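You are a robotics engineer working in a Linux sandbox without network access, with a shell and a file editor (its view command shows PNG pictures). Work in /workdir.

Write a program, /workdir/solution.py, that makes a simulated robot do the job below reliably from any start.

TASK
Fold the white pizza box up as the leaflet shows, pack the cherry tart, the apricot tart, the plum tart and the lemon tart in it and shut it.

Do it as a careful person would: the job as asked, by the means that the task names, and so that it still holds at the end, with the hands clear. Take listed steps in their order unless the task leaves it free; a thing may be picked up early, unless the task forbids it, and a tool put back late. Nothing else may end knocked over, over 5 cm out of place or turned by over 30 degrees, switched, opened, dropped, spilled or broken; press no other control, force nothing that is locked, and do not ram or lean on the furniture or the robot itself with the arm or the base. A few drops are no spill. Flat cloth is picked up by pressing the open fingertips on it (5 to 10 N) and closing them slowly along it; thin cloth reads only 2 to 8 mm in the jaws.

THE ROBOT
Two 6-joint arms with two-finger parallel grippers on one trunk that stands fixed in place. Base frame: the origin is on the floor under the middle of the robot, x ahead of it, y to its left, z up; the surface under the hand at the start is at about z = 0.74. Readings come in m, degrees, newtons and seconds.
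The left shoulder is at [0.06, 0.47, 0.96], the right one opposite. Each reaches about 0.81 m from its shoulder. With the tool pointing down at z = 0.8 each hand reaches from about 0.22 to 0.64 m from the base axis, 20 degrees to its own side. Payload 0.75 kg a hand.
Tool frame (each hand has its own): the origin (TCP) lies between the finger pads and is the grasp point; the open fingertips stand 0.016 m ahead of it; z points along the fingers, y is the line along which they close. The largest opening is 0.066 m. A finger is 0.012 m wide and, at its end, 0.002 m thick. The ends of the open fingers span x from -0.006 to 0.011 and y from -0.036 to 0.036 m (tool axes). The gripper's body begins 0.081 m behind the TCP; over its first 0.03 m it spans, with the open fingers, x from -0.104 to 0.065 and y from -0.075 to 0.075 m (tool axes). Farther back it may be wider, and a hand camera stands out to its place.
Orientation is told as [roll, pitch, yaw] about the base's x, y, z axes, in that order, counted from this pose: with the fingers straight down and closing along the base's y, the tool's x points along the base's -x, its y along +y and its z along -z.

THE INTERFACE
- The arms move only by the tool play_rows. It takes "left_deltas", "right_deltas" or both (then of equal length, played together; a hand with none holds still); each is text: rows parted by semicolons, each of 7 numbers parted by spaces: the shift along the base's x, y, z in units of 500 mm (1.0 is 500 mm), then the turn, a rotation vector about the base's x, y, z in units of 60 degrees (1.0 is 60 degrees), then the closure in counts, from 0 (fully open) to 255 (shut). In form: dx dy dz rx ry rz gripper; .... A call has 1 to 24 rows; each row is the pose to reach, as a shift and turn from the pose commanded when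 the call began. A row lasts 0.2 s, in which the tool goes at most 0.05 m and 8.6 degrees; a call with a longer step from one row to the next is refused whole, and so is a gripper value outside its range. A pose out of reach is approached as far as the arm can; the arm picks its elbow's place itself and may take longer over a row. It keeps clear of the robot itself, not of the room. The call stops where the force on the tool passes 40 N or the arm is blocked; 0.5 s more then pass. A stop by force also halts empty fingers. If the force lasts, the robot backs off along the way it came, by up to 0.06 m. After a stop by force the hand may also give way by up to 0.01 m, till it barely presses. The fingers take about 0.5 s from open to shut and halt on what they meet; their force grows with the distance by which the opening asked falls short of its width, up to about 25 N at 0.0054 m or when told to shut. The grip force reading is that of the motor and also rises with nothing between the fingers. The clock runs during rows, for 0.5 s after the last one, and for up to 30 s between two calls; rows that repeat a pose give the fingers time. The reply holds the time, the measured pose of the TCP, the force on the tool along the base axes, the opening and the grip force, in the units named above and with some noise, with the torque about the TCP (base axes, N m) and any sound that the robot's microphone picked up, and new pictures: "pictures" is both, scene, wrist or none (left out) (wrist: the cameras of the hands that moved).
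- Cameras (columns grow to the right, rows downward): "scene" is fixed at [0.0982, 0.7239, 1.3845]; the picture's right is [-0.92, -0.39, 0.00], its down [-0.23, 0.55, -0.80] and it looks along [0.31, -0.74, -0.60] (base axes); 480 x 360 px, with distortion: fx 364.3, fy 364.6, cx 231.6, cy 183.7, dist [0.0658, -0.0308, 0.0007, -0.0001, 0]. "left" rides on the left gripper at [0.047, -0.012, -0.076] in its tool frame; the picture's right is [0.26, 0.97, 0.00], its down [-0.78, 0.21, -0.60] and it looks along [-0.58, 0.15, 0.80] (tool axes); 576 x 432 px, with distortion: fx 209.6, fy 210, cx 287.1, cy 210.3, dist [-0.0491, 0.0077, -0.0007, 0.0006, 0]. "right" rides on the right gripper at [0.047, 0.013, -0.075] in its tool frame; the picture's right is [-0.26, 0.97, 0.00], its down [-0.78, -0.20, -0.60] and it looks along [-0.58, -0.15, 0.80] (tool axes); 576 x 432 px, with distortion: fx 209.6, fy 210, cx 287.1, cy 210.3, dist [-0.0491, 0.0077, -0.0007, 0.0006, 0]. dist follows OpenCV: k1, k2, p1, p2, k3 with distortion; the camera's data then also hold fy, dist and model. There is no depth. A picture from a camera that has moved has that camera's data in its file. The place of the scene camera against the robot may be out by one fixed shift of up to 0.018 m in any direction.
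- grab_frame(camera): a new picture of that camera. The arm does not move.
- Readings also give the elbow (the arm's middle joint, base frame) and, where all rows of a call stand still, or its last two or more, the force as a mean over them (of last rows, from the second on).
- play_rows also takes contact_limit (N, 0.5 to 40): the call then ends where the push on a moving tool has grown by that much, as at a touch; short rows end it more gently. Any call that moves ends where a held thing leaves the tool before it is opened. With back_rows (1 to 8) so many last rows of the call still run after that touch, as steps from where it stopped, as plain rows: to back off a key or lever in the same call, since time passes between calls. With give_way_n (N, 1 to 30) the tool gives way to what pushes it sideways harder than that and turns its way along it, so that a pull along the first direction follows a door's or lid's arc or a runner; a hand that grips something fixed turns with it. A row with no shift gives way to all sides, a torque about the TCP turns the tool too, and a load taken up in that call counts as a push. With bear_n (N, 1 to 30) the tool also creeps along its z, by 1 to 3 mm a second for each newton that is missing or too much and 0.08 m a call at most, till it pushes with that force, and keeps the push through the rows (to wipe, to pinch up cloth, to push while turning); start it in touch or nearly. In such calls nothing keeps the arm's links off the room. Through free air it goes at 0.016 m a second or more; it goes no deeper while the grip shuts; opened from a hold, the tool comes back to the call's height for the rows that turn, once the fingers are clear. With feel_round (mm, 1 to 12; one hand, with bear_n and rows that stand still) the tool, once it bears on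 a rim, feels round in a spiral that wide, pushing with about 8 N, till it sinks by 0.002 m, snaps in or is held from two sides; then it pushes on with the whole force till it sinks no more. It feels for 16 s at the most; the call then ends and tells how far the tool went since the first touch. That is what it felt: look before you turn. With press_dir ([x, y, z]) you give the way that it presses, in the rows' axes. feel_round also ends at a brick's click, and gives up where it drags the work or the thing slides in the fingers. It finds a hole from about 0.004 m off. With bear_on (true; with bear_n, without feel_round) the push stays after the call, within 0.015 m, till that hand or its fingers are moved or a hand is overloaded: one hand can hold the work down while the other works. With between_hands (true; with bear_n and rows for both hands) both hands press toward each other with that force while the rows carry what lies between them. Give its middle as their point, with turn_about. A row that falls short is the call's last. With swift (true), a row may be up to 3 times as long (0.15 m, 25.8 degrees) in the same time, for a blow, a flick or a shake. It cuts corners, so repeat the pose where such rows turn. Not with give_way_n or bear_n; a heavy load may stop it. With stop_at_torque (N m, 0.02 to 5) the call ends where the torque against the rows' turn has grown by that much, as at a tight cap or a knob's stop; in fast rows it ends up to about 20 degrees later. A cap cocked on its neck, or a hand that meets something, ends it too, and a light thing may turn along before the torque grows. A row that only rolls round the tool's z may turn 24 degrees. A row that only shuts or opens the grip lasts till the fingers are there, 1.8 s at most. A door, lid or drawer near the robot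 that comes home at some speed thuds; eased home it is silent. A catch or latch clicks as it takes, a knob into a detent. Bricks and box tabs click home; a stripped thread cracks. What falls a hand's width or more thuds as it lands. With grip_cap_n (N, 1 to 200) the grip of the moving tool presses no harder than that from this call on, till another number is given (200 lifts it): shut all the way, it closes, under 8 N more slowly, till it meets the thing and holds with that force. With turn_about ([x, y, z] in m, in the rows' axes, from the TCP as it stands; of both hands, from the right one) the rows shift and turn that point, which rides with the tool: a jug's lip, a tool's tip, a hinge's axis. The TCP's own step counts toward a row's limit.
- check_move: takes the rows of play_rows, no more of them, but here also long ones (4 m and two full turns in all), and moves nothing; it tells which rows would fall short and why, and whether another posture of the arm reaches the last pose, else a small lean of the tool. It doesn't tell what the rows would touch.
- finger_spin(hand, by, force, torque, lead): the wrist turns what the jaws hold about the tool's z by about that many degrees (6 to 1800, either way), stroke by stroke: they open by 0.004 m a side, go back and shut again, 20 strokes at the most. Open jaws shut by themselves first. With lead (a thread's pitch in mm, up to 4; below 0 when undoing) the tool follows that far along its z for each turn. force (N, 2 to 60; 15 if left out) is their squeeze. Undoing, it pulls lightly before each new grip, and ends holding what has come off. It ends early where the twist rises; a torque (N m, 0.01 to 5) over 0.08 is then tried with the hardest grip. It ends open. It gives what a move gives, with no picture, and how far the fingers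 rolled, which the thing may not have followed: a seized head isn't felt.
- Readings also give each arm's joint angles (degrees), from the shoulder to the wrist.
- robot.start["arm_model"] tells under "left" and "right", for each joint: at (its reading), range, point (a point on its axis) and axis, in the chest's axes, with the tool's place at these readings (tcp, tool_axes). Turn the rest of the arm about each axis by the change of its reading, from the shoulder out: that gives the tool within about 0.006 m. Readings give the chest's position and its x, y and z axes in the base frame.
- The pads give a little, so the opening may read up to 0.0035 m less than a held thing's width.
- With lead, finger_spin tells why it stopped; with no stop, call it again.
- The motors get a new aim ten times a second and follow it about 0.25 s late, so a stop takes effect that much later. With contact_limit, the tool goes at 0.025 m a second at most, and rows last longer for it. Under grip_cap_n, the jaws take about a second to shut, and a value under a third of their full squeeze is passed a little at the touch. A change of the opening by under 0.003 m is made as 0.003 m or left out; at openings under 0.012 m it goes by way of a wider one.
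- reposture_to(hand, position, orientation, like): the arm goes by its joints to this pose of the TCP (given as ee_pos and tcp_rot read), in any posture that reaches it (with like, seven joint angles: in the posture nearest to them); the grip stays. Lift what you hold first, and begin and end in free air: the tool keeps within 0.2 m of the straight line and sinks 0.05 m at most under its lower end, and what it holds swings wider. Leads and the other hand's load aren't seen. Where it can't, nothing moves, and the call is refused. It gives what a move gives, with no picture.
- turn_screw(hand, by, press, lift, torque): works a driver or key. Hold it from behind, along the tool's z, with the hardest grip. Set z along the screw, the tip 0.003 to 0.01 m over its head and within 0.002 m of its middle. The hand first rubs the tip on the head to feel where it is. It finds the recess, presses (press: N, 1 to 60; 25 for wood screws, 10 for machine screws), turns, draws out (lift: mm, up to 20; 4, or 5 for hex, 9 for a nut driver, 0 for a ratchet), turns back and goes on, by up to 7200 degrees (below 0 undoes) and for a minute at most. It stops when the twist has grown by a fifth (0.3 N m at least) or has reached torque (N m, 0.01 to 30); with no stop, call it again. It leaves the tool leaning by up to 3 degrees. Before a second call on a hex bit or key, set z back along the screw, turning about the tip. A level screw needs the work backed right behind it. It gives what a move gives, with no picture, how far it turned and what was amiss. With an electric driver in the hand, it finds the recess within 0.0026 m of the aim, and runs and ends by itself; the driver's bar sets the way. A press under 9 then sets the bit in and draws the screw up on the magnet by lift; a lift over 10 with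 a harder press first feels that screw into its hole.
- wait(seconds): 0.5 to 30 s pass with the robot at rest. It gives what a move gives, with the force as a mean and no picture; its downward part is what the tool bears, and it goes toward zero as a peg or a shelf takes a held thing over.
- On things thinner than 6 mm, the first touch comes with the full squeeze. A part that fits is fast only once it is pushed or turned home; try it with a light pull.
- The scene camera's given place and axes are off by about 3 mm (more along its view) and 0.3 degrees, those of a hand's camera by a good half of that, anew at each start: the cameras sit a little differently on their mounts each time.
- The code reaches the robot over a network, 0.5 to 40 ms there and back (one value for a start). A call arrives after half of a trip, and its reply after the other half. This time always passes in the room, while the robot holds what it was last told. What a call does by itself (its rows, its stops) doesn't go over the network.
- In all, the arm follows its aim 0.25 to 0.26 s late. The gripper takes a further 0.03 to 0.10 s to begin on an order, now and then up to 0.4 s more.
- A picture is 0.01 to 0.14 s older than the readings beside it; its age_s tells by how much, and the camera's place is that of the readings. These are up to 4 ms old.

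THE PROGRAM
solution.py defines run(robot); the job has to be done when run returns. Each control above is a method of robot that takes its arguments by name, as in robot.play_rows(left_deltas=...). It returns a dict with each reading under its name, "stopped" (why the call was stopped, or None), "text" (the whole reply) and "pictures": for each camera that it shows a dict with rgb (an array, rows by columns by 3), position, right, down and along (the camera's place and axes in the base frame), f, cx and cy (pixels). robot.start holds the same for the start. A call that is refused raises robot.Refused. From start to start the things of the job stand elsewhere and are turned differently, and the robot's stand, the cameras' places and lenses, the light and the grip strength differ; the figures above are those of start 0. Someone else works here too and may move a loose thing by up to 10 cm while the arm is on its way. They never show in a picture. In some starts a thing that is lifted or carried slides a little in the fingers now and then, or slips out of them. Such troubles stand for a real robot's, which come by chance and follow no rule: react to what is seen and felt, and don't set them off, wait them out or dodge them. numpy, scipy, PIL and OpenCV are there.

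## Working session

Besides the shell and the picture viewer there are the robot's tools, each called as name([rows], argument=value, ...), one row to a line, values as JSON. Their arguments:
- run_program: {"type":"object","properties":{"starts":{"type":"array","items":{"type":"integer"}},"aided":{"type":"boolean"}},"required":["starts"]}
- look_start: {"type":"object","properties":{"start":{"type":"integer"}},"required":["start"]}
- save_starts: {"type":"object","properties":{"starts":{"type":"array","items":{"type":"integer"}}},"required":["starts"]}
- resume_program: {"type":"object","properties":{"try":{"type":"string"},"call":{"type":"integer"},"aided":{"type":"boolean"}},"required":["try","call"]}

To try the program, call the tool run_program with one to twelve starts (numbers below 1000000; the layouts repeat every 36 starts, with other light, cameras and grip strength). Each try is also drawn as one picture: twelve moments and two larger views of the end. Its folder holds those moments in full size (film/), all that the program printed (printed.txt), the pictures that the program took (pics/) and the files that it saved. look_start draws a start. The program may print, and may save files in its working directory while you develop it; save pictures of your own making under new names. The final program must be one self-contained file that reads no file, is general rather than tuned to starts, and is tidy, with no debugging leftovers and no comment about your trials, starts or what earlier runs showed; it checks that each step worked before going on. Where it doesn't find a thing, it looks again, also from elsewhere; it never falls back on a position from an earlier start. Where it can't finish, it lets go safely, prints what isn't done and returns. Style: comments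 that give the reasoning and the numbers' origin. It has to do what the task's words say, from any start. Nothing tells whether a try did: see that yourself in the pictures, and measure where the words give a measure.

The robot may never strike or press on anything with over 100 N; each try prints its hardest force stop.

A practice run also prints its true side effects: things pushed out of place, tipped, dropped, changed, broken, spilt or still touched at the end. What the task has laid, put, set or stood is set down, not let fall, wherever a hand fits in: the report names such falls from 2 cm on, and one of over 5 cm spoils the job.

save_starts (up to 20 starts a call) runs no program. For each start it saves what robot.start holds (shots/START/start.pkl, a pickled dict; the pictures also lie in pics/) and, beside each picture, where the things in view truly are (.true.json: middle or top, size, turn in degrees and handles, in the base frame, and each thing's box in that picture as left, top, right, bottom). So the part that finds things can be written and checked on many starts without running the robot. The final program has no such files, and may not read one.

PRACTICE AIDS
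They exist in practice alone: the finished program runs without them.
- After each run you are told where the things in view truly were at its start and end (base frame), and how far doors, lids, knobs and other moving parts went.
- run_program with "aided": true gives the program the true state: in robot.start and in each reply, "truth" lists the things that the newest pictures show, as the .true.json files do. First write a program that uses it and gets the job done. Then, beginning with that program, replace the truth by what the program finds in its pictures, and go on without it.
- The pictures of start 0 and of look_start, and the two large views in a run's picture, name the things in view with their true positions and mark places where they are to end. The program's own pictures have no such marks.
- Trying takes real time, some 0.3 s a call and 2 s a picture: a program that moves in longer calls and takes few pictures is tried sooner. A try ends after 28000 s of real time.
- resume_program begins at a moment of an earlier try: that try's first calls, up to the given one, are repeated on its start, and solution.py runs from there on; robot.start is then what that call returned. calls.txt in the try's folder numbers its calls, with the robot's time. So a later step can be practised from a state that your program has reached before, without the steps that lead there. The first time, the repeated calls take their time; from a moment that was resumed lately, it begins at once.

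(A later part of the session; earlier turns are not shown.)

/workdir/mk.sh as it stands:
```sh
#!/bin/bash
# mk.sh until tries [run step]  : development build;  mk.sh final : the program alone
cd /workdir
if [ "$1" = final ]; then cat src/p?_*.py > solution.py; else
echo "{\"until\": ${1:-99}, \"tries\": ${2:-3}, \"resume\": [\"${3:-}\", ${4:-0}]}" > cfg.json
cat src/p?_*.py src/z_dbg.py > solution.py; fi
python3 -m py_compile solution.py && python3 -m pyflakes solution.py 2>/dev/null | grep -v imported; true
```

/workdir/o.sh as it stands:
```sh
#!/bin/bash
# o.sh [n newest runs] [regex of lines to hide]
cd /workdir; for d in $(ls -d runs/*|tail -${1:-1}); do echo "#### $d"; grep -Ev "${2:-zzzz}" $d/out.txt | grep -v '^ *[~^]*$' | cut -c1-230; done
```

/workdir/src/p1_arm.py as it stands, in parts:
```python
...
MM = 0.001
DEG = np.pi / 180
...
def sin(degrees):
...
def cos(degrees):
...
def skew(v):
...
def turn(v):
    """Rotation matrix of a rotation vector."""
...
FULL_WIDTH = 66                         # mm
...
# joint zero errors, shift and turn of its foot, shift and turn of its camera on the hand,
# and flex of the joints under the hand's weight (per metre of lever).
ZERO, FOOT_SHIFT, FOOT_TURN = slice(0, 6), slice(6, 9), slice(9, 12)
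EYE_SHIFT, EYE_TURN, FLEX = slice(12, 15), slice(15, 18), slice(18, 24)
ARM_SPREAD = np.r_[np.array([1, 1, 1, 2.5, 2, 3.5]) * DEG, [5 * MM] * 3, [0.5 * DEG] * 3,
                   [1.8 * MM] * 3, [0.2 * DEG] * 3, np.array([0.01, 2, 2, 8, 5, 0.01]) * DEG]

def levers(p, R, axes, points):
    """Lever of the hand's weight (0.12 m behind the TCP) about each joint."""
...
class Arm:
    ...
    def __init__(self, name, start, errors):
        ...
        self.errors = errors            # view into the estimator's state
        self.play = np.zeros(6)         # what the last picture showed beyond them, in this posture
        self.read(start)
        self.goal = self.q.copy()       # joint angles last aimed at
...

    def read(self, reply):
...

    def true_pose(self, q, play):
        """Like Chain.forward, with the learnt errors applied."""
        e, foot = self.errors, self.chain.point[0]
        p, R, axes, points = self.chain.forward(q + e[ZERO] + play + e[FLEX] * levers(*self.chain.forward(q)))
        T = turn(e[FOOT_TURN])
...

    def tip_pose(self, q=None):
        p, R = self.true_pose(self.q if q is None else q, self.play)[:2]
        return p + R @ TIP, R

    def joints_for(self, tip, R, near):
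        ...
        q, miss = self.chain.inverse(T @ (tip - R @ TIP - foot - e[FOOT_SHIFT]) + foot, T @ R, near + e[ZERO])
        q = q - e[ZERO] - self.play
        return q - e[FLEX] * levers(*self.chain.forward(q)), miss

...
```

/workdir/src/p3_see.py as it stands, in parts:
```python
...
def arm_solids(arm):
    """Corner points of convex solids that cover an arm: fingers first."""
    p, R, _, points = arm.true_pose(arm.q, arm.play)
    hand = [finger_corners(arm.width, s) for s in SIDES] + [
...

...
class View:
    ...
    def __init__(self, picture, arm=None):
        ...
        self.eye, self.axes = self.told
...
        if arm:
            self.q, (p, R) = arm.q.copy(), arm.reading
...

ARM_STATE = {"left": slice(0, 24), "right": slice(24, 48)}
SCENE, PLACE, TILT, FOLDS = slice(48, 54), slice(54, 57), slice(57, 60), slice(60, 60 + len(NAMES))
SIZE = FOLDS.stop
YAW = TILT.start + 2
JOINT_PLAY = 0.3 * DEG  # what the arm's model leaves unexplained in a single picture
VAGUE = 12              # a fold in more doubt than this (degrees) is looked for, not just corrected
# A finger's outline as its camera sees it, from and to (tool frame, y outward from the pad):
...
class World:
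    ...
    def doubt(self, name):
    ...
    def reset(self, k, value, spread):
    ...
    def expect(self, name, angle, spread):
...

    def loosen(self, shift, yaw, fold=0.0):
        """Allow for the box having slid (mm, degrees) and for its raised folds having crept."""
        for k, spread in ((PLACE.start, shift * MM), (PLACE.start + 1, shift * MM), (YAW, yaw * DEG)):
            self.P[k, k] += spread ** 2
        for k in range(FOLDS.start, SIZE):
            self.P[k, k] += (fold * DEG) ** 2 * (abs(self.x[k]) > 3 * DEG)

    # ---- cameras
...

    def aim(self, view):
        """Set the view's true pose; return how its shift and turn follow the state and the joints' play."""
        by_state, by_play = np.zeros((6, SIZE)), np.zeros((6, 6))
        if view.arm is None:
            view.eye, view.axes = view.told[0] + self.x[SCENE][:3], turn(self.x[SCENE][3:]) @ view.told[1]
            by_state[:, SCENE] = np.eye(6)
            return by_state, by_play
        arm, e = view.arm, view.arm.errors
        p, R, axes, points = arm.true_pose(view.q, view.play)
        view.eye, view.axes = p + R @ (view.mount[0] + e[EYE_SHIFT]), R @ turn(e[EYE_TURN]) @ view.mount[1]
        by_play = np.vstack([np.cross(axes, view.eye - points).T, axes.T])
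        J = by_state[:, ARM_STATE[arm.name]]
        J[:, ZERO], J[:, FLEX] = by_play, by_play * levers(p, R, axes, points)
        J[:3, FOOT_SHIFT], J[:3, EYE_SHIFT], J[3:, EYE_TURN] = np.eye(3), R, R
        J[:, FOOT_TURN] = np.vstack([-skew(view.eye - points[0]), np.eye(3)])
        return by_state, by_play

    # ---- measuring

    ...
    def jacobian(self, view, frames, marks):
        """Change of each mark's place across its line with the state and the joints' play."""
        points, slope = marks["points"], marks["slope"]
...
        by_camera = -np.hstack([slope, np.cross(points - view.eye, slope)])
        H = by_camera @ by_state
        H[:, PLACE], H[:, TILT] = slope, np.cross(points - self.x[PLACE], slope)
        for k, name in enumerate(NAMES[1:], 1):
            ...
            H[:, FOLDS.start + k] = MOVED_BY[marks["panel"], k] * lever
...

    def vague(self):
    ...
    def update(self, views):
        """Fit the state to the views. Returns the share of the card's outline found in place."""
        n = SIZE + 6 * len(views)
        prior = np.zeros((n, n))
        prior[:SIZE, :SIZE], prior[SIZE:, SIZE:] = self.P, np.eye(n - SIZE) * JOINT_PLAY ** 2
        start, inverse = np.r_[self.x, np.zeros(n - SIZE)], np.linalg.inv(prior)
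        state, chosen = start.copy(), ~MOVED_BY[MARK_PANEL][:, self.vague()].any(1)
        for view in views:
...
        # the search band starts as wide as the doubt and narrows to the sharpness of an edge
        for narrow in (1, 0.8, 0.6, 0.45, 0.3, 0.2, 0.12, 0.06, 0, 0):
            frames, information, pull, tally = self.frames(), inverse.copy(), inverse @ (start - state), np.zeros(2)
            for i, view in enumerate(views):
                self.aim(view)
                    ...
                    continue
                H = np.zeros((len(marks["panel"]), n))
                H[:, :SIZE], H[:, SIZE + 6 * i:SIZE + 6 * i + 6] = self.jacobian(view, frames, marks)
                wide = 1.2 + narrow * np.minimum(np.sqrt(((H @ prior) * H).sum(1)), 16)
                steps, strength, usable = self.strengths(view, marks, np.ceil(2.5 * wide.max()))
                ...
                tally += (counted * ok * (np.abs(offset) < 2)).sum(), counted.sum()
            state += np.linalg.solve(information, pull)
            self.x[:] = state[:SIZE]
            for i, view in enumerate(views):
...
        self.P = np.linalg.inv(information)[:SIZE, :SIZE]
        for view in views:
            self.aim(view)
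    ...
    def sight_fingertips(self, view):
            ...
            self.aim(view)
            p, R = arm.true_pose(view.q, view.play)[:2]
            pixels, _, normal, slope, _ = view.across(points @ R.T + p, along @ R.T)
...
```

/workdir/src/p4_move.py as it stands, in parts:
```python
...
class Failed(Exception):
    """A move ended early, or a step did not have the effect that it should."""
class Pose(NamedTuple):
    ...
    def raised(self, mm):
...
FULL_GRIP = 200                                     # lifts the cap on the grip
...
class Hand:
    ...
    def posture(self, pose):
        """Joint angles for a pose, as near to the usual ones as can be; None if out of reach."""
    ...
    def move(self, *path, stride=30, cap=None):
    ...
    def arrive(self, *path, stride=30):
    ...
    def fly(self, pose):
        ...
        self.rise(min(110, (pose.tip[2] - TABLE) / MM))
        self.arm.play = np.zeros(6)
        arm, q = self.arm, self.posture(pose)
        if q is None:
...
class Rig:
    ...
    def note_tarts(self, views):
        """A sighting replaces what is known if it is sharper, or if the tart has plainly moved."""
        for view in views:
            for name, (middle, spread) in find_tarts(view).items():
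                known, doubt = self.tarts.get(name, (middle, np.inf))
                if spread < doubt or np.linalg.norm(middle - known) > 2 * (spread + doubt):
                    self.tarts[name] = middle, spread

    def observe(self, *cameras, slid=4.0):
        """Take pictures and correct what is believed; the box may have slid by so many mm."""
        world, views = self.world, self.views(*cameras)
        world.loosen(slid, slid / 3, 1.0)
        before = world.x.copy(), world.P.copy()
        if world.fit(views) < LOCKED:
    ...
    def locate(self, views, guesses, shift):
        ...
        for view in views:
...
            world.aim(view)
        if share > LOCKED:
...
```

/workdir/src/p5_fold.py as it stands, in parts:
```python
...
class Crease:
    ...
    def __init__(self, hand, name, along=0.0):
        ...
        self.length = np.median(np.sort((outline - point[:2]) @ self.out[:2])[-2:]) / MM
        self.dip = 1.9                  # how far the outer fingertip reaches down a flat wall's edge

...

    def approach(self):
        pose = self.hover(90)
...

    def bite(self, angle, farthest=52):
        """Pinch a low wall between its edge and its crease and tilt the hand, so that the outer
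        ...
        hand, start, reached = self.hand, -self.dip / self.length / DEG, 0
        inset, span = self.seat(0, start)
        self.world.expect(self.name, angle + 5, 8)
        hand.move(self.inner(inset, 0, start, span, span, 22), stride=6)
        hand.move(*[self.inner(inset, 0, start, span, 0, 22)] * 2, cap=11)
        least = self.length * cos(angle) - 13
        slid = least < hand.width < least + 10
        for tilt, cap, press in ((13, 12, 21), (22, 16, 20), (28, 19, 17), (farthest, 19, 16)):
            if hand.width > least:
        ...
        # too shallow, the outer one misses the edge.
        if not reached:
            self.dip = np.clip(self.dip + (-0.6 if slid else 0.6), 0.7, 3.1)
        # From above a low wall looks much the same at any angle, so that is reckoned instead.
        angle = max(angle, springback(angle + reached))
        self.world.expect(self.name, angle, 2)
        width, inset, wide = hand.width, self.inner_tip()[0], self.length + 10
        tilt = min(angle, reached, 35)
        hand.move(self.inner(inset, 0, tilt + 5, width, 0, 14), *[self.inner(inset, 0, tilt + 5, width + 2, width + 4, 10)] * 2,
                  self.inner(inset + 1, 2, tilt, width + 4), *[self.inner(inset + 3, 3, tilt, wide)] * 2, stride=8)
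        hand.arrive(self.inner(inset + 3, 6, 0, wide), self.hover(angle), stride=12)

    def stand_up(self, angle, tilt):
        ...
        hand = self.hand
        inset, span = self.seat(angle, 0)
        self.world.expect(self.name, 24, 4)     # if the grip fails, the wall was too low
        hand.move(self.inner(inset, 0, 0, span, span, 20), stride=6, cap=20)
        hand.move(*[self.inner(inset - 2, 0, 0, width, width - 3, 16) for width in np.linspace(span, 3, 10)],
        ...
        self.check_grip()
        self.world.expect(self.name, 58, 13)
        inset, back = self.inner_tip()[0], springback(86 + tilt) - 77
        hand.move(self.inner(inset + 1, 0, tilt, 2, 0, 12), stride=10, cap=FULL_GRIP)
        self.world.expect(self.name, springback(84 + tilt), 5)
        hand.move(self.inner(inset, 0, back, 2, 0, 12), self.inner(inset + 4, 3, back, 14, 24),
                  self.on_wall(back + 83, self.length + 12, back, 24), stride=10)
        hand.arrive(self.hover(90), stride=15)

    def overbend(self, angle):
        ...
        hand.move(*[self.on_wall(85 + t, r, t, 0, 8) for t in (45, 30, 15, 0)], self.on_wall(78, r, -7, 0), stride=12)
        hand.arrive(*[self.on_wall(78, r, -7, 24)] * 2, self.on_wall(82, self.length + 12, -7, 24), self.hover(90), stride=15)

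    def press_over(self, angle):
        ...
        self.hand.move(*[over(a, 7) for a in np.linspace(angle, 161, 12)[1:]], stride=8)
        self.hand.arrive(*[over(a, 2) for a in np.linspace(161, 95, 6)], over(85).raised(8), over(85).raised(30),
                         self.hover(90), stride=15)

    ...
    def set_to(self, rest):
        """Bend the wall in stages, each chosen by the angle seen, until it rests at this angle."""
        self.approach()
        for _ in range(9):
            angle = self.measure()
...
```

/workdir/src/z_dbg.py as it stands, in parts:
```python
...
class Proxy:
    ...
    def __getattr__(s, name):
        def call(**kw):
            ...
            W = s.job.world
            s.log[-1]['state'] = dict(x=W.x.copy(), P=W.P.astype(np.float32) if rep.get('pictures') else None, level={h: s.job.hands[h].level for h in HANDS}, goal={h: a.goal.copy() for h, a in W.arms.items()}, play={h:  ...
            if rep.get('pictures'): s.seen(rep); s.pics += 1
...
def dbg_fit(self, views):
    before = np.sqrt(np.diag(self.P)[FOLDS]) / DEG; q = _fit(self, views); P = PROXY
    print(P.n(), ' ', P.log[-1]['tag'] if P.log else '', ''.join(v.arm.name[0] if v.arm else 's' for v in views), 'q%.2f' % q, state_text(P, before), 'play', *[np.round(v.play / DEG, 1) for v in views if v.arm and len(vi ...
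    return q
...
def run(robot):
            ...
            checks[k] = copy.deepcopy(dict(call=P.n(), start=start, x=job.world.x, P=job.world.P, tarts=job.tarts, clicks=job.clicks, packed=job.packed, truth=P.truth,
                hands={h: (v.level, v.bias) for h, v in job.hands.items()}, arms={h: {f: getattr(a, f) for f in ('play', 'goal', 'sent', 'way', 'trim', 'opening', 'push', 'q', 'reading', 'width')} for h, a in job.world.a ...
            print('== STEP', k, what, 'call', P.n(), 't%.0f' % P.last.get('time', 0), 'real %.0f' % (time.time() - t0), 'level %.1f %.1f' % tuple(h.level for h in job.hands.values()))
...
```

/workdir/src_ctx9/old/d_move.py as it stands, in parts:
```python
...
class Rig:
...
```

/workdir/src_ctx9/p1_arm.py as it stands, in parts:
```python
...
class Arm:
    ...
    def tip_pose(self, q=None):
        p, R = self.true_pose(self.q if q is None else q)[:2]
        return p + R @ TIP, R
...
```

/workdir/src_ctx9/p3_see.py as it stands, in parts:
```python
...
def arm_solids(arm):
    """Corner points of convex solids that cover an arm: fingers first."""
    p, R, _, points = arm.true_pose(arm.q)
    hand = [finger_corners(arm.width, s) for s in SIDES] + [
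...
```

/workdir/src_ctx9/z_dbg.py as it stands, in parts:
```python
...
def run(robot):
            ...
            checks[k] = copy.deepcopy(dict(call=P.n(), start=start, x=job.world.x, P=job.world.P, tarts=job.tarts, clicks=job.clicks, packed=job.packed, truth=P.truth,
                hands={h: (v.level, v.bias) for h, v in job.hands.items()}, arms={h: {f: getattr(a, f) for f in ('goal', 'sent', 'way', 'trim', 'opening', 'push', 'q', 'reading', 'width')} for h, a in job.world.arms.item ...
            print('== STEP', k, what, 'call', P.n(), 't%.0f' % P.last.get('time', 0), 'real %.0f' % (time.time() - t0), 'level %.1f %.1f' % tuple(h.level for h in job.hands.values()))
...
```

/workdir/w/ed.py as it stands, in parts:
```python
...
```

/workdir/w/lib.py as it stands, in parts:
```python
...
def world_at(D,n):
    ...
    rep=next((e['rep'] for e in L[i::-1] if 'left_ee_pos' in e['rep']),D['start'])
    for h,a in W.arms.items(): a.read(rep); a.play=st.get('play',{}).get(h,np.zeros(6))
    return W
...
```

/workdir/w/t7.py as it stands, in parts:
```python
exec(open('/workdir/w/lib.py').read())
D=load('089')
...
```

run_program(starts=[8], aided=true)

```text
start 8: the program ran to its end; ended at 566 s after 283 calls; force stops 0; side effects: none; picture: runs/090_start8/film.png
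truly, at the start (base frame, m): white pizza box middle [0.41, -0.125, 0.741], turned -2.0 degrees; cherry tart middle [0.361, 0.388, 0.751], turned -47.0 degrees; white pizza box inside top [0.41, -0.123, 0.743], turned -2.0 degrees; apricot tart middle [0.45, -0.415, 0.751], turned 57.0 degrees; plum tart middle [0.538, 0.393, 0.751], turned 169.0 degrees; lemon tart middle [0.56, -0.455, 0.751], turned -56.0 degrees; white pizza box inner wall middle [0.403, -0.3, 0.741], turned to 0.0 degrees (shut 90.0, open 0.0); white pizza box wall top middle [0.404, -0.273, 0.741], turned to -0.0 degrees (shut 90.0, open 0.0); white pizza box front wall middle [0.405, -0.246, 0.741], turned to -0.0 degrees (shut 90.0, open 0.0); white pizza box right front ear middle [0.52, -0.252, 0.741], turned to -0.0 degrees (shut 90.0, open 0.0); white pizza box left front ear middle [0.289, -0.243, 0.741], turned to -0.0 degrees (shut 90.0, open 0.0); white pizza box left back ear middle [0.299, -0.001, 0.741], turned to 0.0 degrees (shut 90.0, open 0.0); white pizza box left lid wing middle [0.313, 0.118, 0.741], turned to 0.0 degrees (shut 90.0, open 0.0); white pizza box back wall middle [0.414, -0.004, 0.741], turned to -0.0 degrees (shut 90.0, open 0.0); white pizza box lid middle [0.418, 0.111, 0.741], turned to 0.0 degrees (shut 90.0, open 0.0); white pizza box right side middle [0.525, -0.129, 0.741], turned to 0.0 degrees (shut 90.0, open 0.0)
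truly, at the end (base frame, m): white pizza box middle [0.39, -0.053, 0.742], turned -5.0 degrees; cherry tart middle [0.361, 0.388, 0.751], turned -47.0 degrees; white pizza box inside top [0.39, -0.051, 0.743], turned -5.0 degrees; plum tart middle [0.538, 0.393, 0.751], turned 169.0 degrees; white pizza box left side middle [0.282, -0.044, 0.758], turned to 43.2 degrees (shut 90.0, open 0.0); white pizza box left front ear middle [0.271, -0.166, 0.758], turned to 0.1 degrees (shut 90.0, open 0.0); white pizza box left back ear middle [0.292, 0.076, 0.758], turned to 0.2 degrees (shut 90.0, open 0.0); white pizza box front wall middle [0.38, -0.173, 0.742], turned to 0.0 degrees (shut 90.0, open 0.0); white pizza box wall top middle [0.378, -0.2, 0.742], turned to 0.2 degrees (shut 90.0, open 0.0); white pizza box back wall middle [0.4, 0.068, 0.742], turned to -0.0 degrees (shut 90.0, open 0.0); white pizza box inner wall middle [0.376, -0.227, 0.742], turned to -0.0 degrees (shut 90.0, open 0.0); white pizza box right side middle [0.488, -0.061, 0.765], turned to 75.3 degrees (shut 90.0, open 0.0); white pizza box right front ear middle [0.478, -0.183, 0.765], turned to -0.8 degrees (shut 90.0, open 0.0); white pizza box right back ear middle [0.498, 0.059, 0.765], turned to -0.9 degrees (shut 90.0, open 0.0); white pizza box left lid wing middle [0.305, 0.195, 0.742], turned to 0.2 degrees (shut 90.0, open 0.0); white pizza box lid flap middle [0.419, 0.293, 0.742], turned to 0.2 degrees (shut 90.0, open 0.0)
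truly, parts that move: white pizza box inner wall turns from 90 (shut) to 0 (open) degrees: 0 at the start, 0 to 0 on the way, -0 at the end; white pizza box wall top turns from 90 (shut) to 0 (open) degrees: -0 at the start, -0 to 0.6 on the way, 0.2 at the end; white pizza box front wall turns from 90 (shut) to 0 (open) degrees: -0 at the start, -0.1 to 0.6 on the way, 0 at the end; white pizza box right front ear turns from 90 (shut) to 0 (open) degrees: -0 at the start, -7.4 to 0.3 on the way, -0.8 at the end; white pizza box left front ear turns from 90 (shut) to 0 (open) degrees: -0 at the start, -0 to 0.2 on the way, 0.1 at the end; white pizza box left back ear turns from 90 (shut) to 0 (open) degrees: 0 at the start, 0 to 0.2 on the way, 0.2 at the end; white pizza box left lid wing turns from 90 (shut) to 0 (open) degrees: 0 at the start, 0 to 0.2 on the way, 0.2 at the end; white pizza box back wall turns from 90 (shut) to 0 (open) degrees: -0 at the start, -0.3 to 0.1 on the way, -0 at the end
```

```bash
cd /workdir && ./o.sh
```

```text
#### runs/090_start8
== STEP 0 finding the blank call 0 t0 real 0 level 0.0 0.0
0    srl q0.65 box 418 -122 -1.7 err 7.9 3.1 0.3 play
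0    srl q0.17 box 411 35 179.6 err 1.2 160.4 -178.4 play
== STEP 1 learning how the arms stand call 0 t0 real 2 level 0.0 0.0
7   calibrate/observe slr q0.70 box 412 -119 -1.7 err 2.0 5.7 0.3 play
10   calibrate/observe rl q0.72 box 413 -119 -1.7 err 3.2 6.2 0.3 play
   tips right True [-0.5  0.1 -0.7] -> [ 1.1  1.  -3.2]
   tips left True [0.3 0.1 0.1] -> [ 1.   2.1 -3.5]
== STEP 2 placing the blank call 10 t10 real 10 level 0.0 0.0
30   centre/observe lr q0.76 box 411 -118 -1.8 err 1.2 6.6 0.2 play
37   centre/observe slr q0.76 box 404 -60 -0.4 err -0.2 7.1 0.6 play
42   centre/observe lr q0.79 box 405 -59 -0.4 err 0.5 7.7 0.6 play
49   centre/observe slr q0.77 box 400 -53 -0.3 err -0.6 7.9 0.7 play
== STEP 3 raising the sides call 49 t58 real 47 level 0.0 0.0
53   measure/observe r q0.69 box 400 -53 -0.5 err -1.5 8.3 0.5 play [-0.1 -0.  -0.   0.  -0.  -0. ]
62   measure/observe r q0.65 box 401 -54 0.0 err -3.1 8.6 0.0 play [ 0.1  0.  -0.   0.1 -0.   0. ]
73   measure/observe r q0.74 box 398 -54 -1.2 err 0.6 7.2 -0.2 play [-0.1 -0.1 -0.1 -0.1 -0.1 -0. ]
84   measure/observe r q0.74 box 393 -54 -1.7 err -0.5 7.2 0.3 play [-0.1 -0.1 -0.1 -0.  -0.  -0. ]
92   measure/observe r q0.68 box 391 -55 -2.5 err -0.3 7.5 0.5 side+=68.6~1(68.2) play [-0.   0.  -0.  -0.1 -0.1 -0. ]
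98   measure/observe r q0.63 box 392 -55 -2.8 err -3.4 8.0 0.2 side+=75.4~1(76.6) play [ 0. -0. -0.  0.  0. -0.]
== STEP 4 raising the sides call 99 t169 real 125 level 0.0 2.9
102   measure/observe r q0.76 box 391 -56 -2.5 err -4.2 6.9 0.5 play [-0.   0.1  0.   0.  -0.   0. ]
113   measure/observe r q0.87 box 393 -55 -2.5 err -5.4 6.9 0.5 play [0.  0.1 0.1 0.  0.  0. ]
124   measure/observe r q0.06 box 389 -54 -4.6 err -16.5 4.8 -2.6 side-=22.3~2(37.4) play [-0.   0.1  0.  -0.1 -0.  -0.1]
While raising the sides: the box is not where it was.
135   <module>/find_box_again slr q0.71 box 405 -53 -1.8 err -1.3 6.5 0.2 side-=24.0~2(37.4) play
135   <module>/find_box_again slr q0.67 box 408 -52 -1.8 err 2.0 6.9 0.2 side-=23.9~2(37.4) play
139   measure/observe r q0.70 box 404 -53 -1.8 err -1.6 5.6 0.2 side-=24.0~2(37.4) play [ 0.   0.1  0.  -0.   0.  -0. ]
146   measure/observe r q0.60 box 407 -52 -2.2 err 1.5 5.8 0.8 side-=24.0~2(42.9) play [ 0.1  0.   0.1  0.   0.  -0. ]
153   measure/observe r q0.65 box 409 -52 -2.4 err 0.6 6.2 0.6 side-=24.2~2(42.9) play [ 0.1  0.   0.1  0.   0.  -0. ]
161   measure/observe r q0.54 box 409 -50 -2.7 err 2.0 5.6 0.3 side-=24.2~2(43.2) play [-0.  0.  0. -0.  0.  0.]
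168   measure/observe r q0.68 box 408 -51 -2.9 err 1.7 5.9 0.1 side-=24.2~2(43.2) play [-0.   0.1  0.  -0.  -0.  -0. ]
175   measure/observe r q0.68 box 407 -50 -3.2 err 2.1 5.9 0.8 side-=24.2~2(43.2) play [-0.  0.  0. -0.  0. -0.]
182   measure/observe r q0.69 box 405 -50 -3.5 err 1.5 5.3 0.5 side-=24.1~2(43.2) play [-0.   0.1  0.  -0.   0.  -0. ]
189   measure/observe r q0.69 box 406 -49 -3.5 err 0.9 5.9 0.5 side-=24.2~2(43.2) play [0. 0. 0. 0. 0. 0.]
196   measure/observe r q0.72 box 404 -50 -3.7 err 2.1 5.5 0.3 side-=24.2~2(43.2) play [-0.  0. -0. -0. -0. -0.]
While raising the sides: the side- does not stay up.
213   <module>/find_box_again slr q0.73 box 403 -47 -3.3 err -0.3 7.0 0.7 side-=25.0~2(43.2) play
213   <module>/find_box_again slr q0.72 box 403 -47 -3.3 err -0.3 7.4 0.7 side-=25.0~2(43.2) play
217   measure/observe r q0.60 box 404 -48 -3.3 err 0.7 6.5 0.7 side-=25.1~2(43.2) play [ 0.1  0.   0.   0.   0.  -0. ]
224   measure/observe r q0.73 box 404 -47 -3.4 err 1.5 6.0 0.6 side-=25.0~2(43.2) play [-0.  0.  0. -0.  0.  0.]
231   measure/observe r q0.63 box 401 -47 -3.7 err 1.8 5.1 0.3 side-=24.9~2(43.2) play [-0.1  0.  -0.  -0.  -0.  -0. ]
238   measure/observe r q0.69 box 399 -47 -3.7 err 2.0 5.4 0.3 side-=24.8~2(43.2) play [-0.1  0.   0.  -0.   0.   0. ]
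245   measure/observe r q0.71 box 397 -48 -3.7 err 2.0 5.3 0.3 side-=24.7~2(43.2) play [-0.   0.1 -0.  -0.  -0.  -0. ]
252   measure/observe r q0.72 box 396 -48 -3.6 err 1.8 5.2 0.4 side-=25.0~2(43.2) play [-0.  0.  0. -0. -0.  0.]
259   measure/observe r q0.62 box 395 -47 -3.8 err 1.1 5.7 0.2 side-=25.1~2(43.2) play [-0.  0.  0. -0.  0. -0.]
266   measure/observe r q0.67 box 394 -47 -4.0 err 2.0 5.5 1.0 side-=25.0~2(43.2) play [-0.  0. -0. -0. -0. -0.]
273   measure/observe r q0.67 box 392 -47 -4.4 err 1.1 5.1 0.6 side-=25.0~2(43.2) play [-0.1  0.   0.  -0.  -0.  -0. ]
While raising the sides: the side- does not stay up.
GAVE UP
```

```bash
cd /workdir && python3 w/tips.py 090 r 54-58 63-70 74-81 103-110 114-121 140-144 147-151 | cut -c1-150
```

```text
54 seat  r ( 144.2  -59.4   2.0) (  84.5  -59.0   4.1) w59.8 z[-2  0] F[5 3 4] miss[1.4 0.8 1.2] L0.0 
55 seat  r ( 137.2  -60.2   1.7) (  87.4  -60.1   3.8) w49.9 z[-2  0] F[16 13  8] miss[-0.7 -0.2 -0.4] L1.3 
56 bite  r ( 136.8  -60.2   1.5) (  87.3  -60.0   3.6) w49.6 z[-2  0] F[-18 -16  21] miss[-0.3 -0.1 -0.6] L1.3 
57 bite  r ( 136.5  -60.1   1.3) (  87.5  -60.0   3.5) w49.0 z[-3  0] F[10  7 23] miss[-0.4 -0.1 -0.7] L1.3 
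58 bite  r ( 134.3  -59.2  15.4) (  87.2  -59.1   4.6) w48.4 z[13  0] F[ 5  3 21] miss[-0.6  0.8  0.4] L1.3 
63 seat  r ( 143.0  -61.0   1.1) (  82.0  -60.6   3.3) w61.1 z[-2  0] F[-6 -5  4] miss[-0.5 -0.8 -0.9] L1.3 
64 seat  r ( 136.7  -61.2   1.4) (  87.1  -60.9   3.5) w49.6 z[-2  0] F[-25 -21   4] miss[-1.1 -1.1  0.1] L0.5 
65 bite  r ( 136.8  -61.2   0.9) (  87.2  -60.9   3.0) w49.6 z[-2  0] F[-16 -15  20] miss[-0.1 -1.  -0.4] L0.5 
66 bite  r ( 136.6  -61.1   0.8) (  87.3  -60.8   2.9) w49.3 z[-2  0] F[11  9 22] miss[-0.2 -1.  -0.5] L0.5 
67 bite  r ( 134.5  -60.4  14.2) (  87.0  -60.2   3.5) w48.7 z[13  0] F[ 3  2 20] miss[-0.6 -0.3 -0.1] L0.5 
68 bite  r ( 130.7  -60.4  20.9) (  88.6  -60.2   4.1) w45.3 z[22  0] F[-4 -5 18] miss[ 0.1 -0.3  0. ] L0.5 
69 bite  r ( 127.9  -59.8  25.6) (  88.7  -59.6   4.8) w44.3 z[28  0] F[-3 -4 19] miss[-0.3  0.3  1.2] L0.5 
70 bite  r ( 113.5  -59.0  38.8) (  86.3  -59.0   4.2) w44.0 z[52  0] F[-6 -3 19] miss[-2.4  1.   0.7] L0.5 
74 seat  r ( 143.7  -58.4   2.3) (  82.0  -58.4   4.5) w61.7 z[-2  0] F[20 17  8] miss[-0.1  1.6  1. ] L0.5 
75 seat  r ( 135.5  -58.1   2.6) (  85.0  -58.2   4.8) w50.5 z[-2  0] F[12 10  8] miss[-2.7  1.8  0.2] L1.7 
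76 bite  r ( 135.4  -58.1   2.7) (  85.0  -58.2   4.5) w50.5 z[-2  1] F[-5 -5 22] miss[0.2 1.9 0.1] L1.7 
77 bite  r ( 135.2  -58.1   2.6) (  85.0  -58.1   4.5) w50.2 z[-2  1] F[-3 -3 22] miss[0.1 1.9 0. ] L1.7 
78 bite  r ( 131.8  -58.0  15.8) (  88.4  -58.1   5.6) w44.6 z[13  0] F[ -7 -10  20] miss[0.7 1.9 0.5] L1.7 
79 bite  r ( 128.2  -57.4  21.7) (  89.7  -57.4   6.1) w41.5 z[22  0] F[ 9  9 22] miss[-0.1  2.6  1.1] L1.7 
80 bite  r ( 125.2  -57.2  25.9) (  89.1  -57.2   6.6) w40.9 z[28  0] F[ 1  1 17] miss[-0.9  2.8  2. ] L1.7 
81 bite  r ( 109.1  -56.0  38.2) (  88.2  -55.9  11.3) w34.1 z[52  0] F[-10  -9  26] miss[-3.   4.   4.2] L1.7 
103 seat  r ( -82.6  -19.9   3.7) (-142.7  -20.3   1.3) w60.1 z[2 0] F[-5 -9  3] miss[ 0.3 -0.1 -2.2] L2.9 
104 seat  r ( -86.3  -19.6   3.7) (-138.1  -19.6   1.6) w51.8 z[2 0] F[1 4 5] miss[ 0.8  0.4 -0. ] L0.9 
105 bite  r ( -86.2  -19.5   3.3) (-137.9  -19.6   1.4) w51.8 z[2 0] F[ 1  8 25] miss[-0.8  0.5 -0.4] L0.9 
106 bite  r ( -86.2  -19.5   3.4) (-138.0  -19.6   1.4) w51.8 z[2 0] F[ 0  4 24] miss[-0.8  0.5 -0.3] L0.9 
107 bite  r ( -85.6  -19.7   3.3) (-135.5  -19.8  14.6) w51.2 z[-13   0] F[-2 -1 20] miss[ 0.9  0.2 -0.6] L0.9 
108 bite  r ( -91.4  -20.1   3.8) (-132.7  -20.0  20.6) w44.6 z[-22   0] F[ 3  7 21] miss[-2.8 -0.1 -1.1] L0.9 
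109 bite  r ( -91.0  -20.4   3.9) (-130.5  -20.4  24.6) w44.6 z[-28   0] F[ -9 -12  17] miss[ 0.4 -0.4  0. ] L0.9 
110 bite  r ( -90.2  -20.6   4.2) (-117.1  -20.5  39.0) w44.0 z[-52   0] F[-12 -15  19] miss[ 1.  -0.6  0.4] L0.9 
114 seat  r ( -82.7  -20.2   3.4) (-143.2  -20.2   1.0) w60.5 z[2 0] F[0 3 7] miss[ 0.  -0.2 -0.5] L0.9 
115 seat  r ( -86.4  -21.4   3.7) (-136.2  -21.4   1.5) w49.9 z[3 0] F[ 1 -1  4] miss[ 1.7 -1.4  0.1] L0.6 
116 bite  r ( -86.6  -21.2   3.4) (-136.1  -21.4   1.4) w49.6 z[2 0] F[ 2  5 21] miss[ 0.  -1.3 -0. ] L0.6 
117 bite  r ( -86.7  -21.4   3.5) (-135.3  -21.5   1.3) w48.7 z[3 0] F[-1 -1 21] miss[ 0.4 -1.5 -0.1] L0.6 
118 bite  r ( -86.2  -21.6   3.5) (-132.1  -21.7  14.0) w47.1 z[-13   0] F[ 2  2 21] miss[ 1.2 -1.6 -0.2] L0.6 
119 bite  r ( -91.3  -22.0   3.9) (-128.4  -21.9  19.0) w40.0 z[-22   0] F[ -8 -12  21] miss[-1.8 -2.  -0.8] L0.6 
120 bite  r ( -91.4  -21.8   3.7) (-126.4  -21.7  22.4) w39.7 z[-28   0] F[ 4  5 19] miss[ 0.1 -1.8  0.2] L0.6 
121 bite  r ( -90.8  -21.6  12.0) (-109.0  -21.7  35.2) w29.5 z[-52   1] F[ 3 -1 21] miss[ 3.7 -1.7  4.5] L0.6 
140 seat  r ( -83.5  -20.6   3.3) (-143.9  -20.2   0.9) w60.5 z[2 0] F[-2 -2  5] miss[-0.7 -0.4 -0.3] L0.6 
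141 seat  r ( -86.9  -21.1   3.5) (-137.4  -20.9   1.5) w50.5 z[2 0] F[-2 -8  4] miss[ 0.8 -1.   0.2] L0.5 
142 bite  r ( -87.0  -21.1   3.3) (-137.4  -21.1   1.3) w50.5 z[2 0] F[ 1 -1 20] miss[-0.3 -1.1  0. ] L0.5 
143 bite  r ( -90.9  -22.6   3.4) (-115.0  -22.6   2.2) w24.2 z[3 0] F[ 8  3 18] miss[ 8.9 -2.6  0.5] L0.5 
144 bite  r ( -87.5  -17.7   7.6) (-144.8  -17.6   7.5) w57.3 z[0 0] F[ 3  7 -2] miss[0.7 2.3 1.3] L0.5 
147 seat  r ( -82.4  -19.5   3.8) (-142.8  -19.5   0.8) w60.5 z[3 0] F[ 6 10  7] miss[0.4 0.5 0.3] L0.5 
148 seat  r ( -87.8  -20.1   3.6) (-137.3  -20.1   1.0) w49.6 z[3 0] F[4 9 6] miss[ 0.4 -0.1 -0.2] L1.0 
149 bite  r ( -87.9  -20.0   3.4) (-137.8  -20.0   0.8) w49.9 z[3 0] F[-1 -4 21] miss[-0.1  0.  -0.4] L1.0 
150 bite  r ( -90.0  -21.1   3.5) (-115.3  -21.1   1.8) w25.4 z[4 0] F[11 10 19] miss[10.1 -1.1  0.2] L1.0 
151 bite  r ( -85.2  -17.3   6.8) (-142.9  -17.3   6.7) w57.7 z[0 0] F[ 4  8 -4] miss[ 1.9  2.7 -0.1] L1.0 
```

```bash
cd /workdir
python3 - <<'E'
exec(open('w/ed.py').read())
sub('p1',"""# and flex of the joints under the hand's weight (per metre of lever).
""","""# flex of the joints under the hand's weight (per metre of lever), and what is left over at
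# the joints in the present posture.
""")
sub('p1',"""EYE_SHIFT, EYE_TURN, FLEX = slice(12, 15), slice(15, 18), slice(18, 24)
""","""EYE_SHIFT, EYE_TURN, FLEX, PLAY = slice(12, 15), slice(15, 18), slice(18, 24), slice(24, 30)
JOINT_PLAY = 0.3 * DEG
""")
sub('p1',"np.array([0.01, 2, 2, 8, 5, 0.01]) * DEG]","np.array([0.01, 2, 2, 8, 5, 0.01]) * DEG, [JOINT_PLAY] * 6]")
sub('p1',"        self.play = np.zeros(6)         # what the last picture showed beyond them, in this posture\n","")
sub('p1',"def true_pose(self, q, play):","def true_pose(self, q):")
sub('p1',"q + e[ZERO] + play + e[FLEX]","q + e[ZERO] + e[PLAY] + e[FLEX]")
sub('p1',"self.true_pose(self.q if q is None else q, self.play)","self.true_pose(self.q if q is None else q)")
sub('p1',"q = q - e[ZERO] - self.play","q = q - e[ZERO] - e[PLAY]")
sub('p3',"arm.true_pose(arm.q, arm.play)","arm.true_pose(arm.q)")
sub('p3',"        self.play = np.zeros(6)        # play in the joints, for this picture alone\n","")
sub('p3',"""ARM_STATE = {"left": slice(0, 24), "right": slice(24, 48)}
SCENE, PLACE, TILT, FOLDS = slice(48, 54), slice(54, 57), slice(57, 60), slice(60, 60 + len(NAMES))""",
"""ARM_STATE = {"left": slice(0, 30), "right": slice(30, 60)}
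SCENE, PLACE, TILT, FOLDS = slice(60, 66), slice(66, 69), slice(69, 72), slice(72, 72 + len(NAMES))""")
sub('p3',"JOINT_PLAY = 0.3 * DEG  # what the arm's model leaves unexplained in a single picture\n","")
sub('p3',"""    def loosen(self, shift, yaw, fold=0.0):
        \"\"\"Allow for the box having slid (mm, degrees) and for its raised folds having crept.\"\"\"
        for k, spread in ((PLACE.start, shift * MM), (PLACE.start + 1, shift * MM), (YAW, yaw * DEG)):
            self.P[k, k] += spread ** 2
        for k in range(FOLDS.start, SIZE):
            self.P[k, k] += (fold * DEG) ** 2 * (abs(self.x[k]) > 3 * DEG)
""","""    def forget_play(self, arm):
        for k in np.arange(SIZE)[ARM_STATE[arm.name]][PLAY]:
            self.reset(k, 0, JOINT_PLAY)

    def loosen(self, shift):
        \"\"\"Allow for the box having slid (mm), its raised folds having crept, and the joints' play.\"\"\"
        spread = np.zeros(SIZE)
        spread[PLACE][:2], spread[YAW] = shift * MM, shift / 3 * DEG
        spread[FOLDS] = (np.abs(self.x[FOLDS]) > 3 * DEG) * DEG
        for state in ARM_STATE.values():
            spread[state][PLAY] = JOINT_PLAY / 3
        self.P += np.diag(spread ** 2)
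""")
between('p3',"    def aim(self, view):","    # ---- measuring",'''    def aim(self, view):
        """Set the view's true pose; return how its shift and turn follow the state."""
        by_state = np.zeros((6, SIZE))
        if view.arm is None:
            view.eye, view.axes = view.told[0] + self.x[SCENE][:3], turn(self.x[SCENE][3:]) @ view.told[1]
            by_state[:, SCENE] = np.eye(6)
            return by_state
        arm, e = view.arm, view.arm.errors
        p, R, axes, points = arm.true_pose(view.q)
        view.eye, view.axes = p + R @ (view.mount[0] + e[EYE_SHIFT]), R @ turn(e[EYE_TURN]) @ view.mount[1]
        J = by_state[:, ARM_STATE[arm.name]]
        J[:, ZERO] = J[:, PLAY] = np.vstack([np.cross(axes, view.eye - points).T, axes.T])
        J[:, FLEX] = J[:, ZERO] * levers(p, R, axes, points)
        J[:3, FOOT_SHIFT], J[:3, EYE_SHIFT], J[3:, EYE_TURN] = np.eye(3), R, R
        J[:, FOOT_TURN] = np.vstack([-skew(view.eye - points[0]), np.eye(3)])
        return by_state

''')
sub('p3',"with the state and the joints' play.","with the state.")
sub('p3',"""        by_state, by_play = self.aim(view)
        by_camera = -np.hstack([slope, np.cross(points - view.eye, slope)])
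        H = by_camera @ by_state
""","""        H = -np.hstack([slope, np.cross(points - view.eye, slope)]) @ self.aim(view)
""")
sub('p3',"return H, by_camera @ by_play","return H")
sub('p3',"""        n = SIZE + 6 * len(views)
        prior = np.zeros((n, n))
        prior[:SIZE, :SIZE], prior[SIZE:, SIZE:] = self.P, np.eye(n - SIZE) * JOINT_PLAY ** 2
        start, inverse = np.r_[self.x, np.zeros(n - SIZE)], np.linalg.inv(prior)
        state, chosen = start.copy(), ~MOVED_BY[MARK_PANEL][:, self.vague()].any(1)
        for view in views:
            view.play = np.zeros(6)
""","""        start, inverse = self.x.copy(), np.linalg.inv(self.P)
        chosen = ~MOVED_BY[MARK_PANEL][:, self.vague()].any(1)
""")
sub('p3',"inverse @ (start - state), np.zeros(2)\n            for i, view in enumerate(views):","inverse @ (start - self.x), np.zeros(2)\n            for view in views:")
sub('p3',"""                H = np.zeros((len(marks["panel"]), n))
                H[:, :SIZE], H[:, SIZE + 6 * i:SIZE + 6 * i + 6] = self.jacobian(view, frames, marks)
""","""                H = self.jacobian(view, frames, marks)
""")
sub('p3',"(H @ prior)","(H @ self.P)")
sub('p3',"""            state += np.linalg.solve(information, pull)
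            self.x[:] = state[:SIZE]
            for i, view in enumerate(views):
                view.play = state[SIZE + 6 * i:SIZE + 6 * i + 6].copy()
        self.P = np.linalg.inv(information)[:SIZE, :SIZE]
""","""            self.x += np.linalg.solve(information, pull)
        self.P = np.linalg.inv(information)
""")
sub('p3',"arm.true_pose(view.q, view.play)[:2]","arm.true_pose(view.q)[:2]")
sub('p4',"        self.arm.play = np.zeros(6)\n","        self.world.forget_play(self.arm)\n")
sub('p4',"""        for view in views:
            if view.arm:
                view.arm.play = view.play
""","")
sub('p4',"            view.play = np.zeros(6)\n","")
sub('p4',"""    def observe(self, *cameras, slid=4.0):
        \"\"\"Take pictures and correct what is believed; the box may have slid by so many mm.\"\"\"
        world, views = self.world, self.views(*cameras)
        world.loosen(slid, slid / 3, 1.0)
""","""    def observe(self, *cameras, earlier=()):
        \"\"\"Take pictures and correct what is believed, by them and by views taken just before.\"\"\"
        world, views = self.world, [*earlier, *self.views(*cameras)]
        world.loosen(4)
""")
between('p5',"    def approach(self):","    def bite(",'''    def overlook(self):
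        return self.outer(85, 80, 0, 0, FULL_WIDTH)

    def measure(self):
        """The wall's angle. From one place two angles can look alike, so it is seen from two."""
        hand = self.hand
        hand.arrive(self.hover(90), self.overlook())
        earlier = hand.rig.views(hand.name)
        hand.arrive(self.hover(90))
        hand.rig.observe(hand.name, earlier=earlier)
        if self.world.doubt(self.name) > 6:
            raise Failed(f"the {self.name} can't be made out")
        return self.world.angle(self.name)

    def seat(self, angle, tilt, inset):
        """Set the inner fingertip by the crease and bring the outer finger up to the wall's edge."""
        hand, span = self.hand, self.length * cos(angle) + 3 * sin(angle) + inset
        wide, aim = self.length + 12, inset + 2
        hand.arrive(self.inner(aim, 12, tilt, span, wide), stride=15)
        hand.move(self.inner(aim, 0, tilt, span, wide, 6), stride=4, cap=FULL_GRIP)
        hand.level = np.clip(hand.level + self.inner_tip()[1], -6, 6)
        # pressed so lightly, the box slides until the edge and the crease just fit between the fingers
        hand.move(self.inner(aim, 0, tilt, span, span + 5, 6), *[self.inner(aim, 0, tilt, span, span, 6)] * 2, stride=6)
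        return self.inner_tip()[0], span

''')
sub('p5',"""        inset, span = self.seat(0, start)
        self.world.expect(self.name, angle + 5, 8)
""","""        inset, span = self.seat(angle, start, 0)
        self.world.expect(self.name, angle + 15, 16)
""")
sub('p5',"""        least = self.length * cos(angle) - 13
        slid = least < hand.width < least + 10
""","""        least = 0.6 * span
        slid = least < hand.width < span - 4
""")
sub('p5',"""        if not reached:
            self.dip""","""        if reached < 20 and angle < 4:
            self.dip""")
sub('p5',"""        # From above a low wall looks much the same at any angle, so that is reckoned instead.
        angle = max(angle, springback(angle + reached))
        self.world.expect(self.name, angle, 2)
""","")
sub('p5',"tilt = min(angle, reached, 35)","tilt = np.clip(springback(angle + reached), 0, 35)")
sub('p5',"hand.arrive(self.inner(inset + 3, 6, 0, wide), self.hover(angle), stride=12)","hand.move(self.inner(inset + 3, 6, 0, wide), self.hover(40), stride=12)")
sub('p5',"""        inset, span = self.seat(angle, 0)
        self.world.expect(self.name, 24, 4)     # if the grip fails, the wall was too low
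""","""        inset, span = self.seat(angle, 0, 2)
        self.world.expect(self.name, (angle + springback(86 + tilt)) / 2 + 5, 15)
""")
sub('p5',"        self.world.expect(self.name, 58, 13)\n","")
sub('p5',"        self.world.expect(self.name, springback(84 + tilt), 5)\n","")
sub('p5',"""back, 24), stride=10)
        hand.arrive(self.hover(90), stride=15)
""","""back, 24), stride=10)
""")
sub('p5',"hand.arrive(*[self.on_wall(78, r, -7, 24)] * 2, self.on_wall(82, self.length + 12, -7, 24), self.hover(90), stride=15)","hand.move(*[self.on_wall(78, r, -7, 24)] * 2, self.on_wall(82, self.length + 12, -7, 24), stride=15)")
sub('p5',"""        self.hand.arrive(*[over(a, 2) for a in np.linspace(161, 95, 6)], over(85).raised(8), over(85).raised(30),
                         self.hover(90), stride=15)""","""        self.hand.move(*[over(a, 2) for a in np.linspace(161, 95, 6)], over(85).raised(8), over(85).raised(30), stride=15)""")
sub('p5',"        self.approach()\n","        self.hand.fly(self.overlook().raised(30))\n")
sub('p5',"""        hand.arrive(self.hover(90), self.overlook())
""","""        hand.arrive(*[self.hover(90)] * (hand.height < 90), self.overlook())
""")
sub('p5',"self.dip = 1.9 ","self.dip = 2.1 ")
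sub('z_',"'play', *[np.round(v.play / DEG, 1) for v in views if v.arm and len(views) == 1])","'play %.2f' % max(np.abs(a.errors[PLAY]).max() / DEG for a in self.arms.values()))")
sub('z_',"('play', 'goal',","('goal',")
sub('z_',", play={h: a.play.copy() for h, a in W.arms.items()})",")")
s=open('w/lib.py').read().replace("a.read(rep); a.play=st.get('play',{}).get(h,np.zeros(6))","a.read(rep)"); open('w/lib.py','w').write(s)
E
grep -n "loosen\|\.play" src/p*.py; ./mk.sh 99 2
```

```text
src/p3_see.py:189:    def loosen(self, shift):
src/p4_move.py:248:        world.loosen(4)
```

run_program(starts=[8], aided=true)

```text
start 8: the program ran to its end; ended at 61 s after 51 calls; force stops 0; side effects: none; picture: runs/091_start8/film.png
truly, at the start (base frame, m): white pizza box middle [0.41, -0.125, 0.741], turned -2.0 degrees; cherry tart middle [0.361, 0.388, 0.751], turned -47.0 degrees; white pizza box inside top [0.41, -0.123, 0.743], turned -2.0 degrees; apricot tart middle [0.45, -0.415, 0.751], turned 57.0 degrees; plum tart middle [0.538, 0.393, 0.751], turned 169.0 degrees; lemon tart middle [0.56, -0.455, 0.751], turned -56.0 degrees; white pizza box inner wall middle [0.403, -0.3, 0.741], turned to 0.0 degrees (shut 90.0, open 0.0); white pizza box wall top middle [0.404, -0.273, 0.741], turned to -0.0 degrees (shut 90.0, open 0.0); white pizza box front wall middle [0.405, -0.246, 0.741], turned to -0.0 degrees (shut 90.0, open 0.0); white pizza box right front ear middle [0.52, -0.252, 0.741], turned to -0.0 degrees (shut 90.0, open 0.0); white pizza box left front ear middle [0.289, -0.243, 0.741], turned to -0.0 degrees (shut 90.0, open 0.0); white pizza box left back ear middle [0.299, -0.001, 0.741], turned to 0.0 degrees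 (shut 90.0, open 0.0); white pizza box left lid wing middle [0.313, 0.118, 0.741], turned to 0.0 degrees (shut 90.0, open 0.0); white pizza box back wall middle [0.414, -0.004, 0.741], turned to -0.0 degrees (shut 90.0, open 0.0); white pizza box lid middle [0.418, 0.111, 0.741], turned to 0.0 degrees (shut 90.0, open 0.0); white pizza box right side middle [0.525, -0.129, 0.741], turned to 0.0 degrees (shut 90.0, open 0.0)
truly, at the end (base frame, m): white pizza box middle [0.401, -0.061, 0.742], turned 0.0 degrees; cherry tart middle [0.361, 0.388, 0.751], turned -47.0 degrees; white pizza box inside top [0.401, -0.059, 0.743], turned 0.0 degrees; apricot tart middle [0.497, -0.398, 0.751], turned 60.0 degrees; plum tart middle [0.538, 0.393, 0.751], turned 169.0 degrees; lemon tart middle [0.56, -0.455, 0.751], turned -56.0 degrees; white pizza box front wall middle [0.4, -0.181, 0.741], turned to 0.0 degrees (shut 90.0, open 0.0); white pizza box wall top middle [0.4, -0.209, 0.742], turned to 0.5 degrees (shut 90.0, open 0.0); white pizza box inner wall middle [0.4, -0.236, 0.742], turned to 0.0 degrees (shut 90.0, open 0.0); white pizza box right side middle [0.517, -0.062, 0.742], turned to 0.1 degrees (shut 90.0, open 0.0); white pizza box right front ear middle [0.516, -0.184, 0.742], turned to 0.1 degrees (shut 90.0, open 0.0); white pizza box left side middle [0.285, -0.06, 0.742], turned to 0.1 degrees (shut 90.0, open 0.0); white pizza box left front ear middle [0.285, -0.182, 0.742], turned to 0.1 degrees (shut 90.0, open 0.0); white pizza box back wall middle [0.402, 0.06, 0.742], turned to -0.1 degrees (shut 90.0, open 0.0); white pizza box right back ear middle [0.517, 0.059, 0.742], turned to -0.0 degrees (shut 90.0, open 0.0); white pizza box left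 back ear middle [0.286, 0.06, 0.742], turned to 0.0 degrees (shut 90.0, open 0.0)
truly, parts that move: white pizza box inner wall turns from 90 (shut) to 0 (open) degrees: 0 at the start, 0 to 0 on the way, 0 at the end; white pizza box wall top turns from 90 (shut) to 0 (open) degrees: -0 at the start, -0 to 0.5 on the way, 0.5 at the end; white pizza box front wall turns from 90 (shut) to 0 (open) degrees: -0 at the start, -0.1 to -0 on the way, 0 at the end; white pizza box right front ear turns from 90 (shut) to 0 (open) degrees: -0 at the start, -0 to 0.1 on the way, 0.1 at the end; white pizza box left front ear turns from 90 (shut) to 0 (open) degrees: -0 at the start, -0 to 0.1 on the way, 0.1 at the end; white pizza box left back ear turns from 90 (shut) to 0 (open) degrees: 0 at the start, 0 to 0 on the way, 0 at the end; white pizza box left lid wing turns from 90 (shut) to 0 (open) degrees: 0 at the start, 0 to 0.3 on the way, 0.3 at the end; white pizza box back wall turns from 90 (shut) to 0 (open) degrees: -0 at the start, -0.1 to -0 on the way, -0.1 at the end
```

```bash
cd /workdir && ./o.sh | tail -14
```

```text
Traceback (most recent call last):
  File "solution.py", line 1886, in run
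    if not job.attempt(what, step, CFG['tries']): print('GAVE UP'); break
  File "solution.py", line 1780, in attempt
    step()
  File "solution.py", line 1763, in prepared
    step(*arguments)
  File "solution.py", line 1567, in raise_side
    Crease(self.front_hand, named("side", s), -60 if s > 0 else -20).set_to(74)
  File "solution.py", line 1195, in set_to
    angle = self.measure()
  File "solution.py", line 1103, in measure
    hand.arrive(*[self.hover(90)] * (hand.height < 90), self.overlook())
TypeError: can't multiply sequence by non-int of type 'numpy.bool'
```

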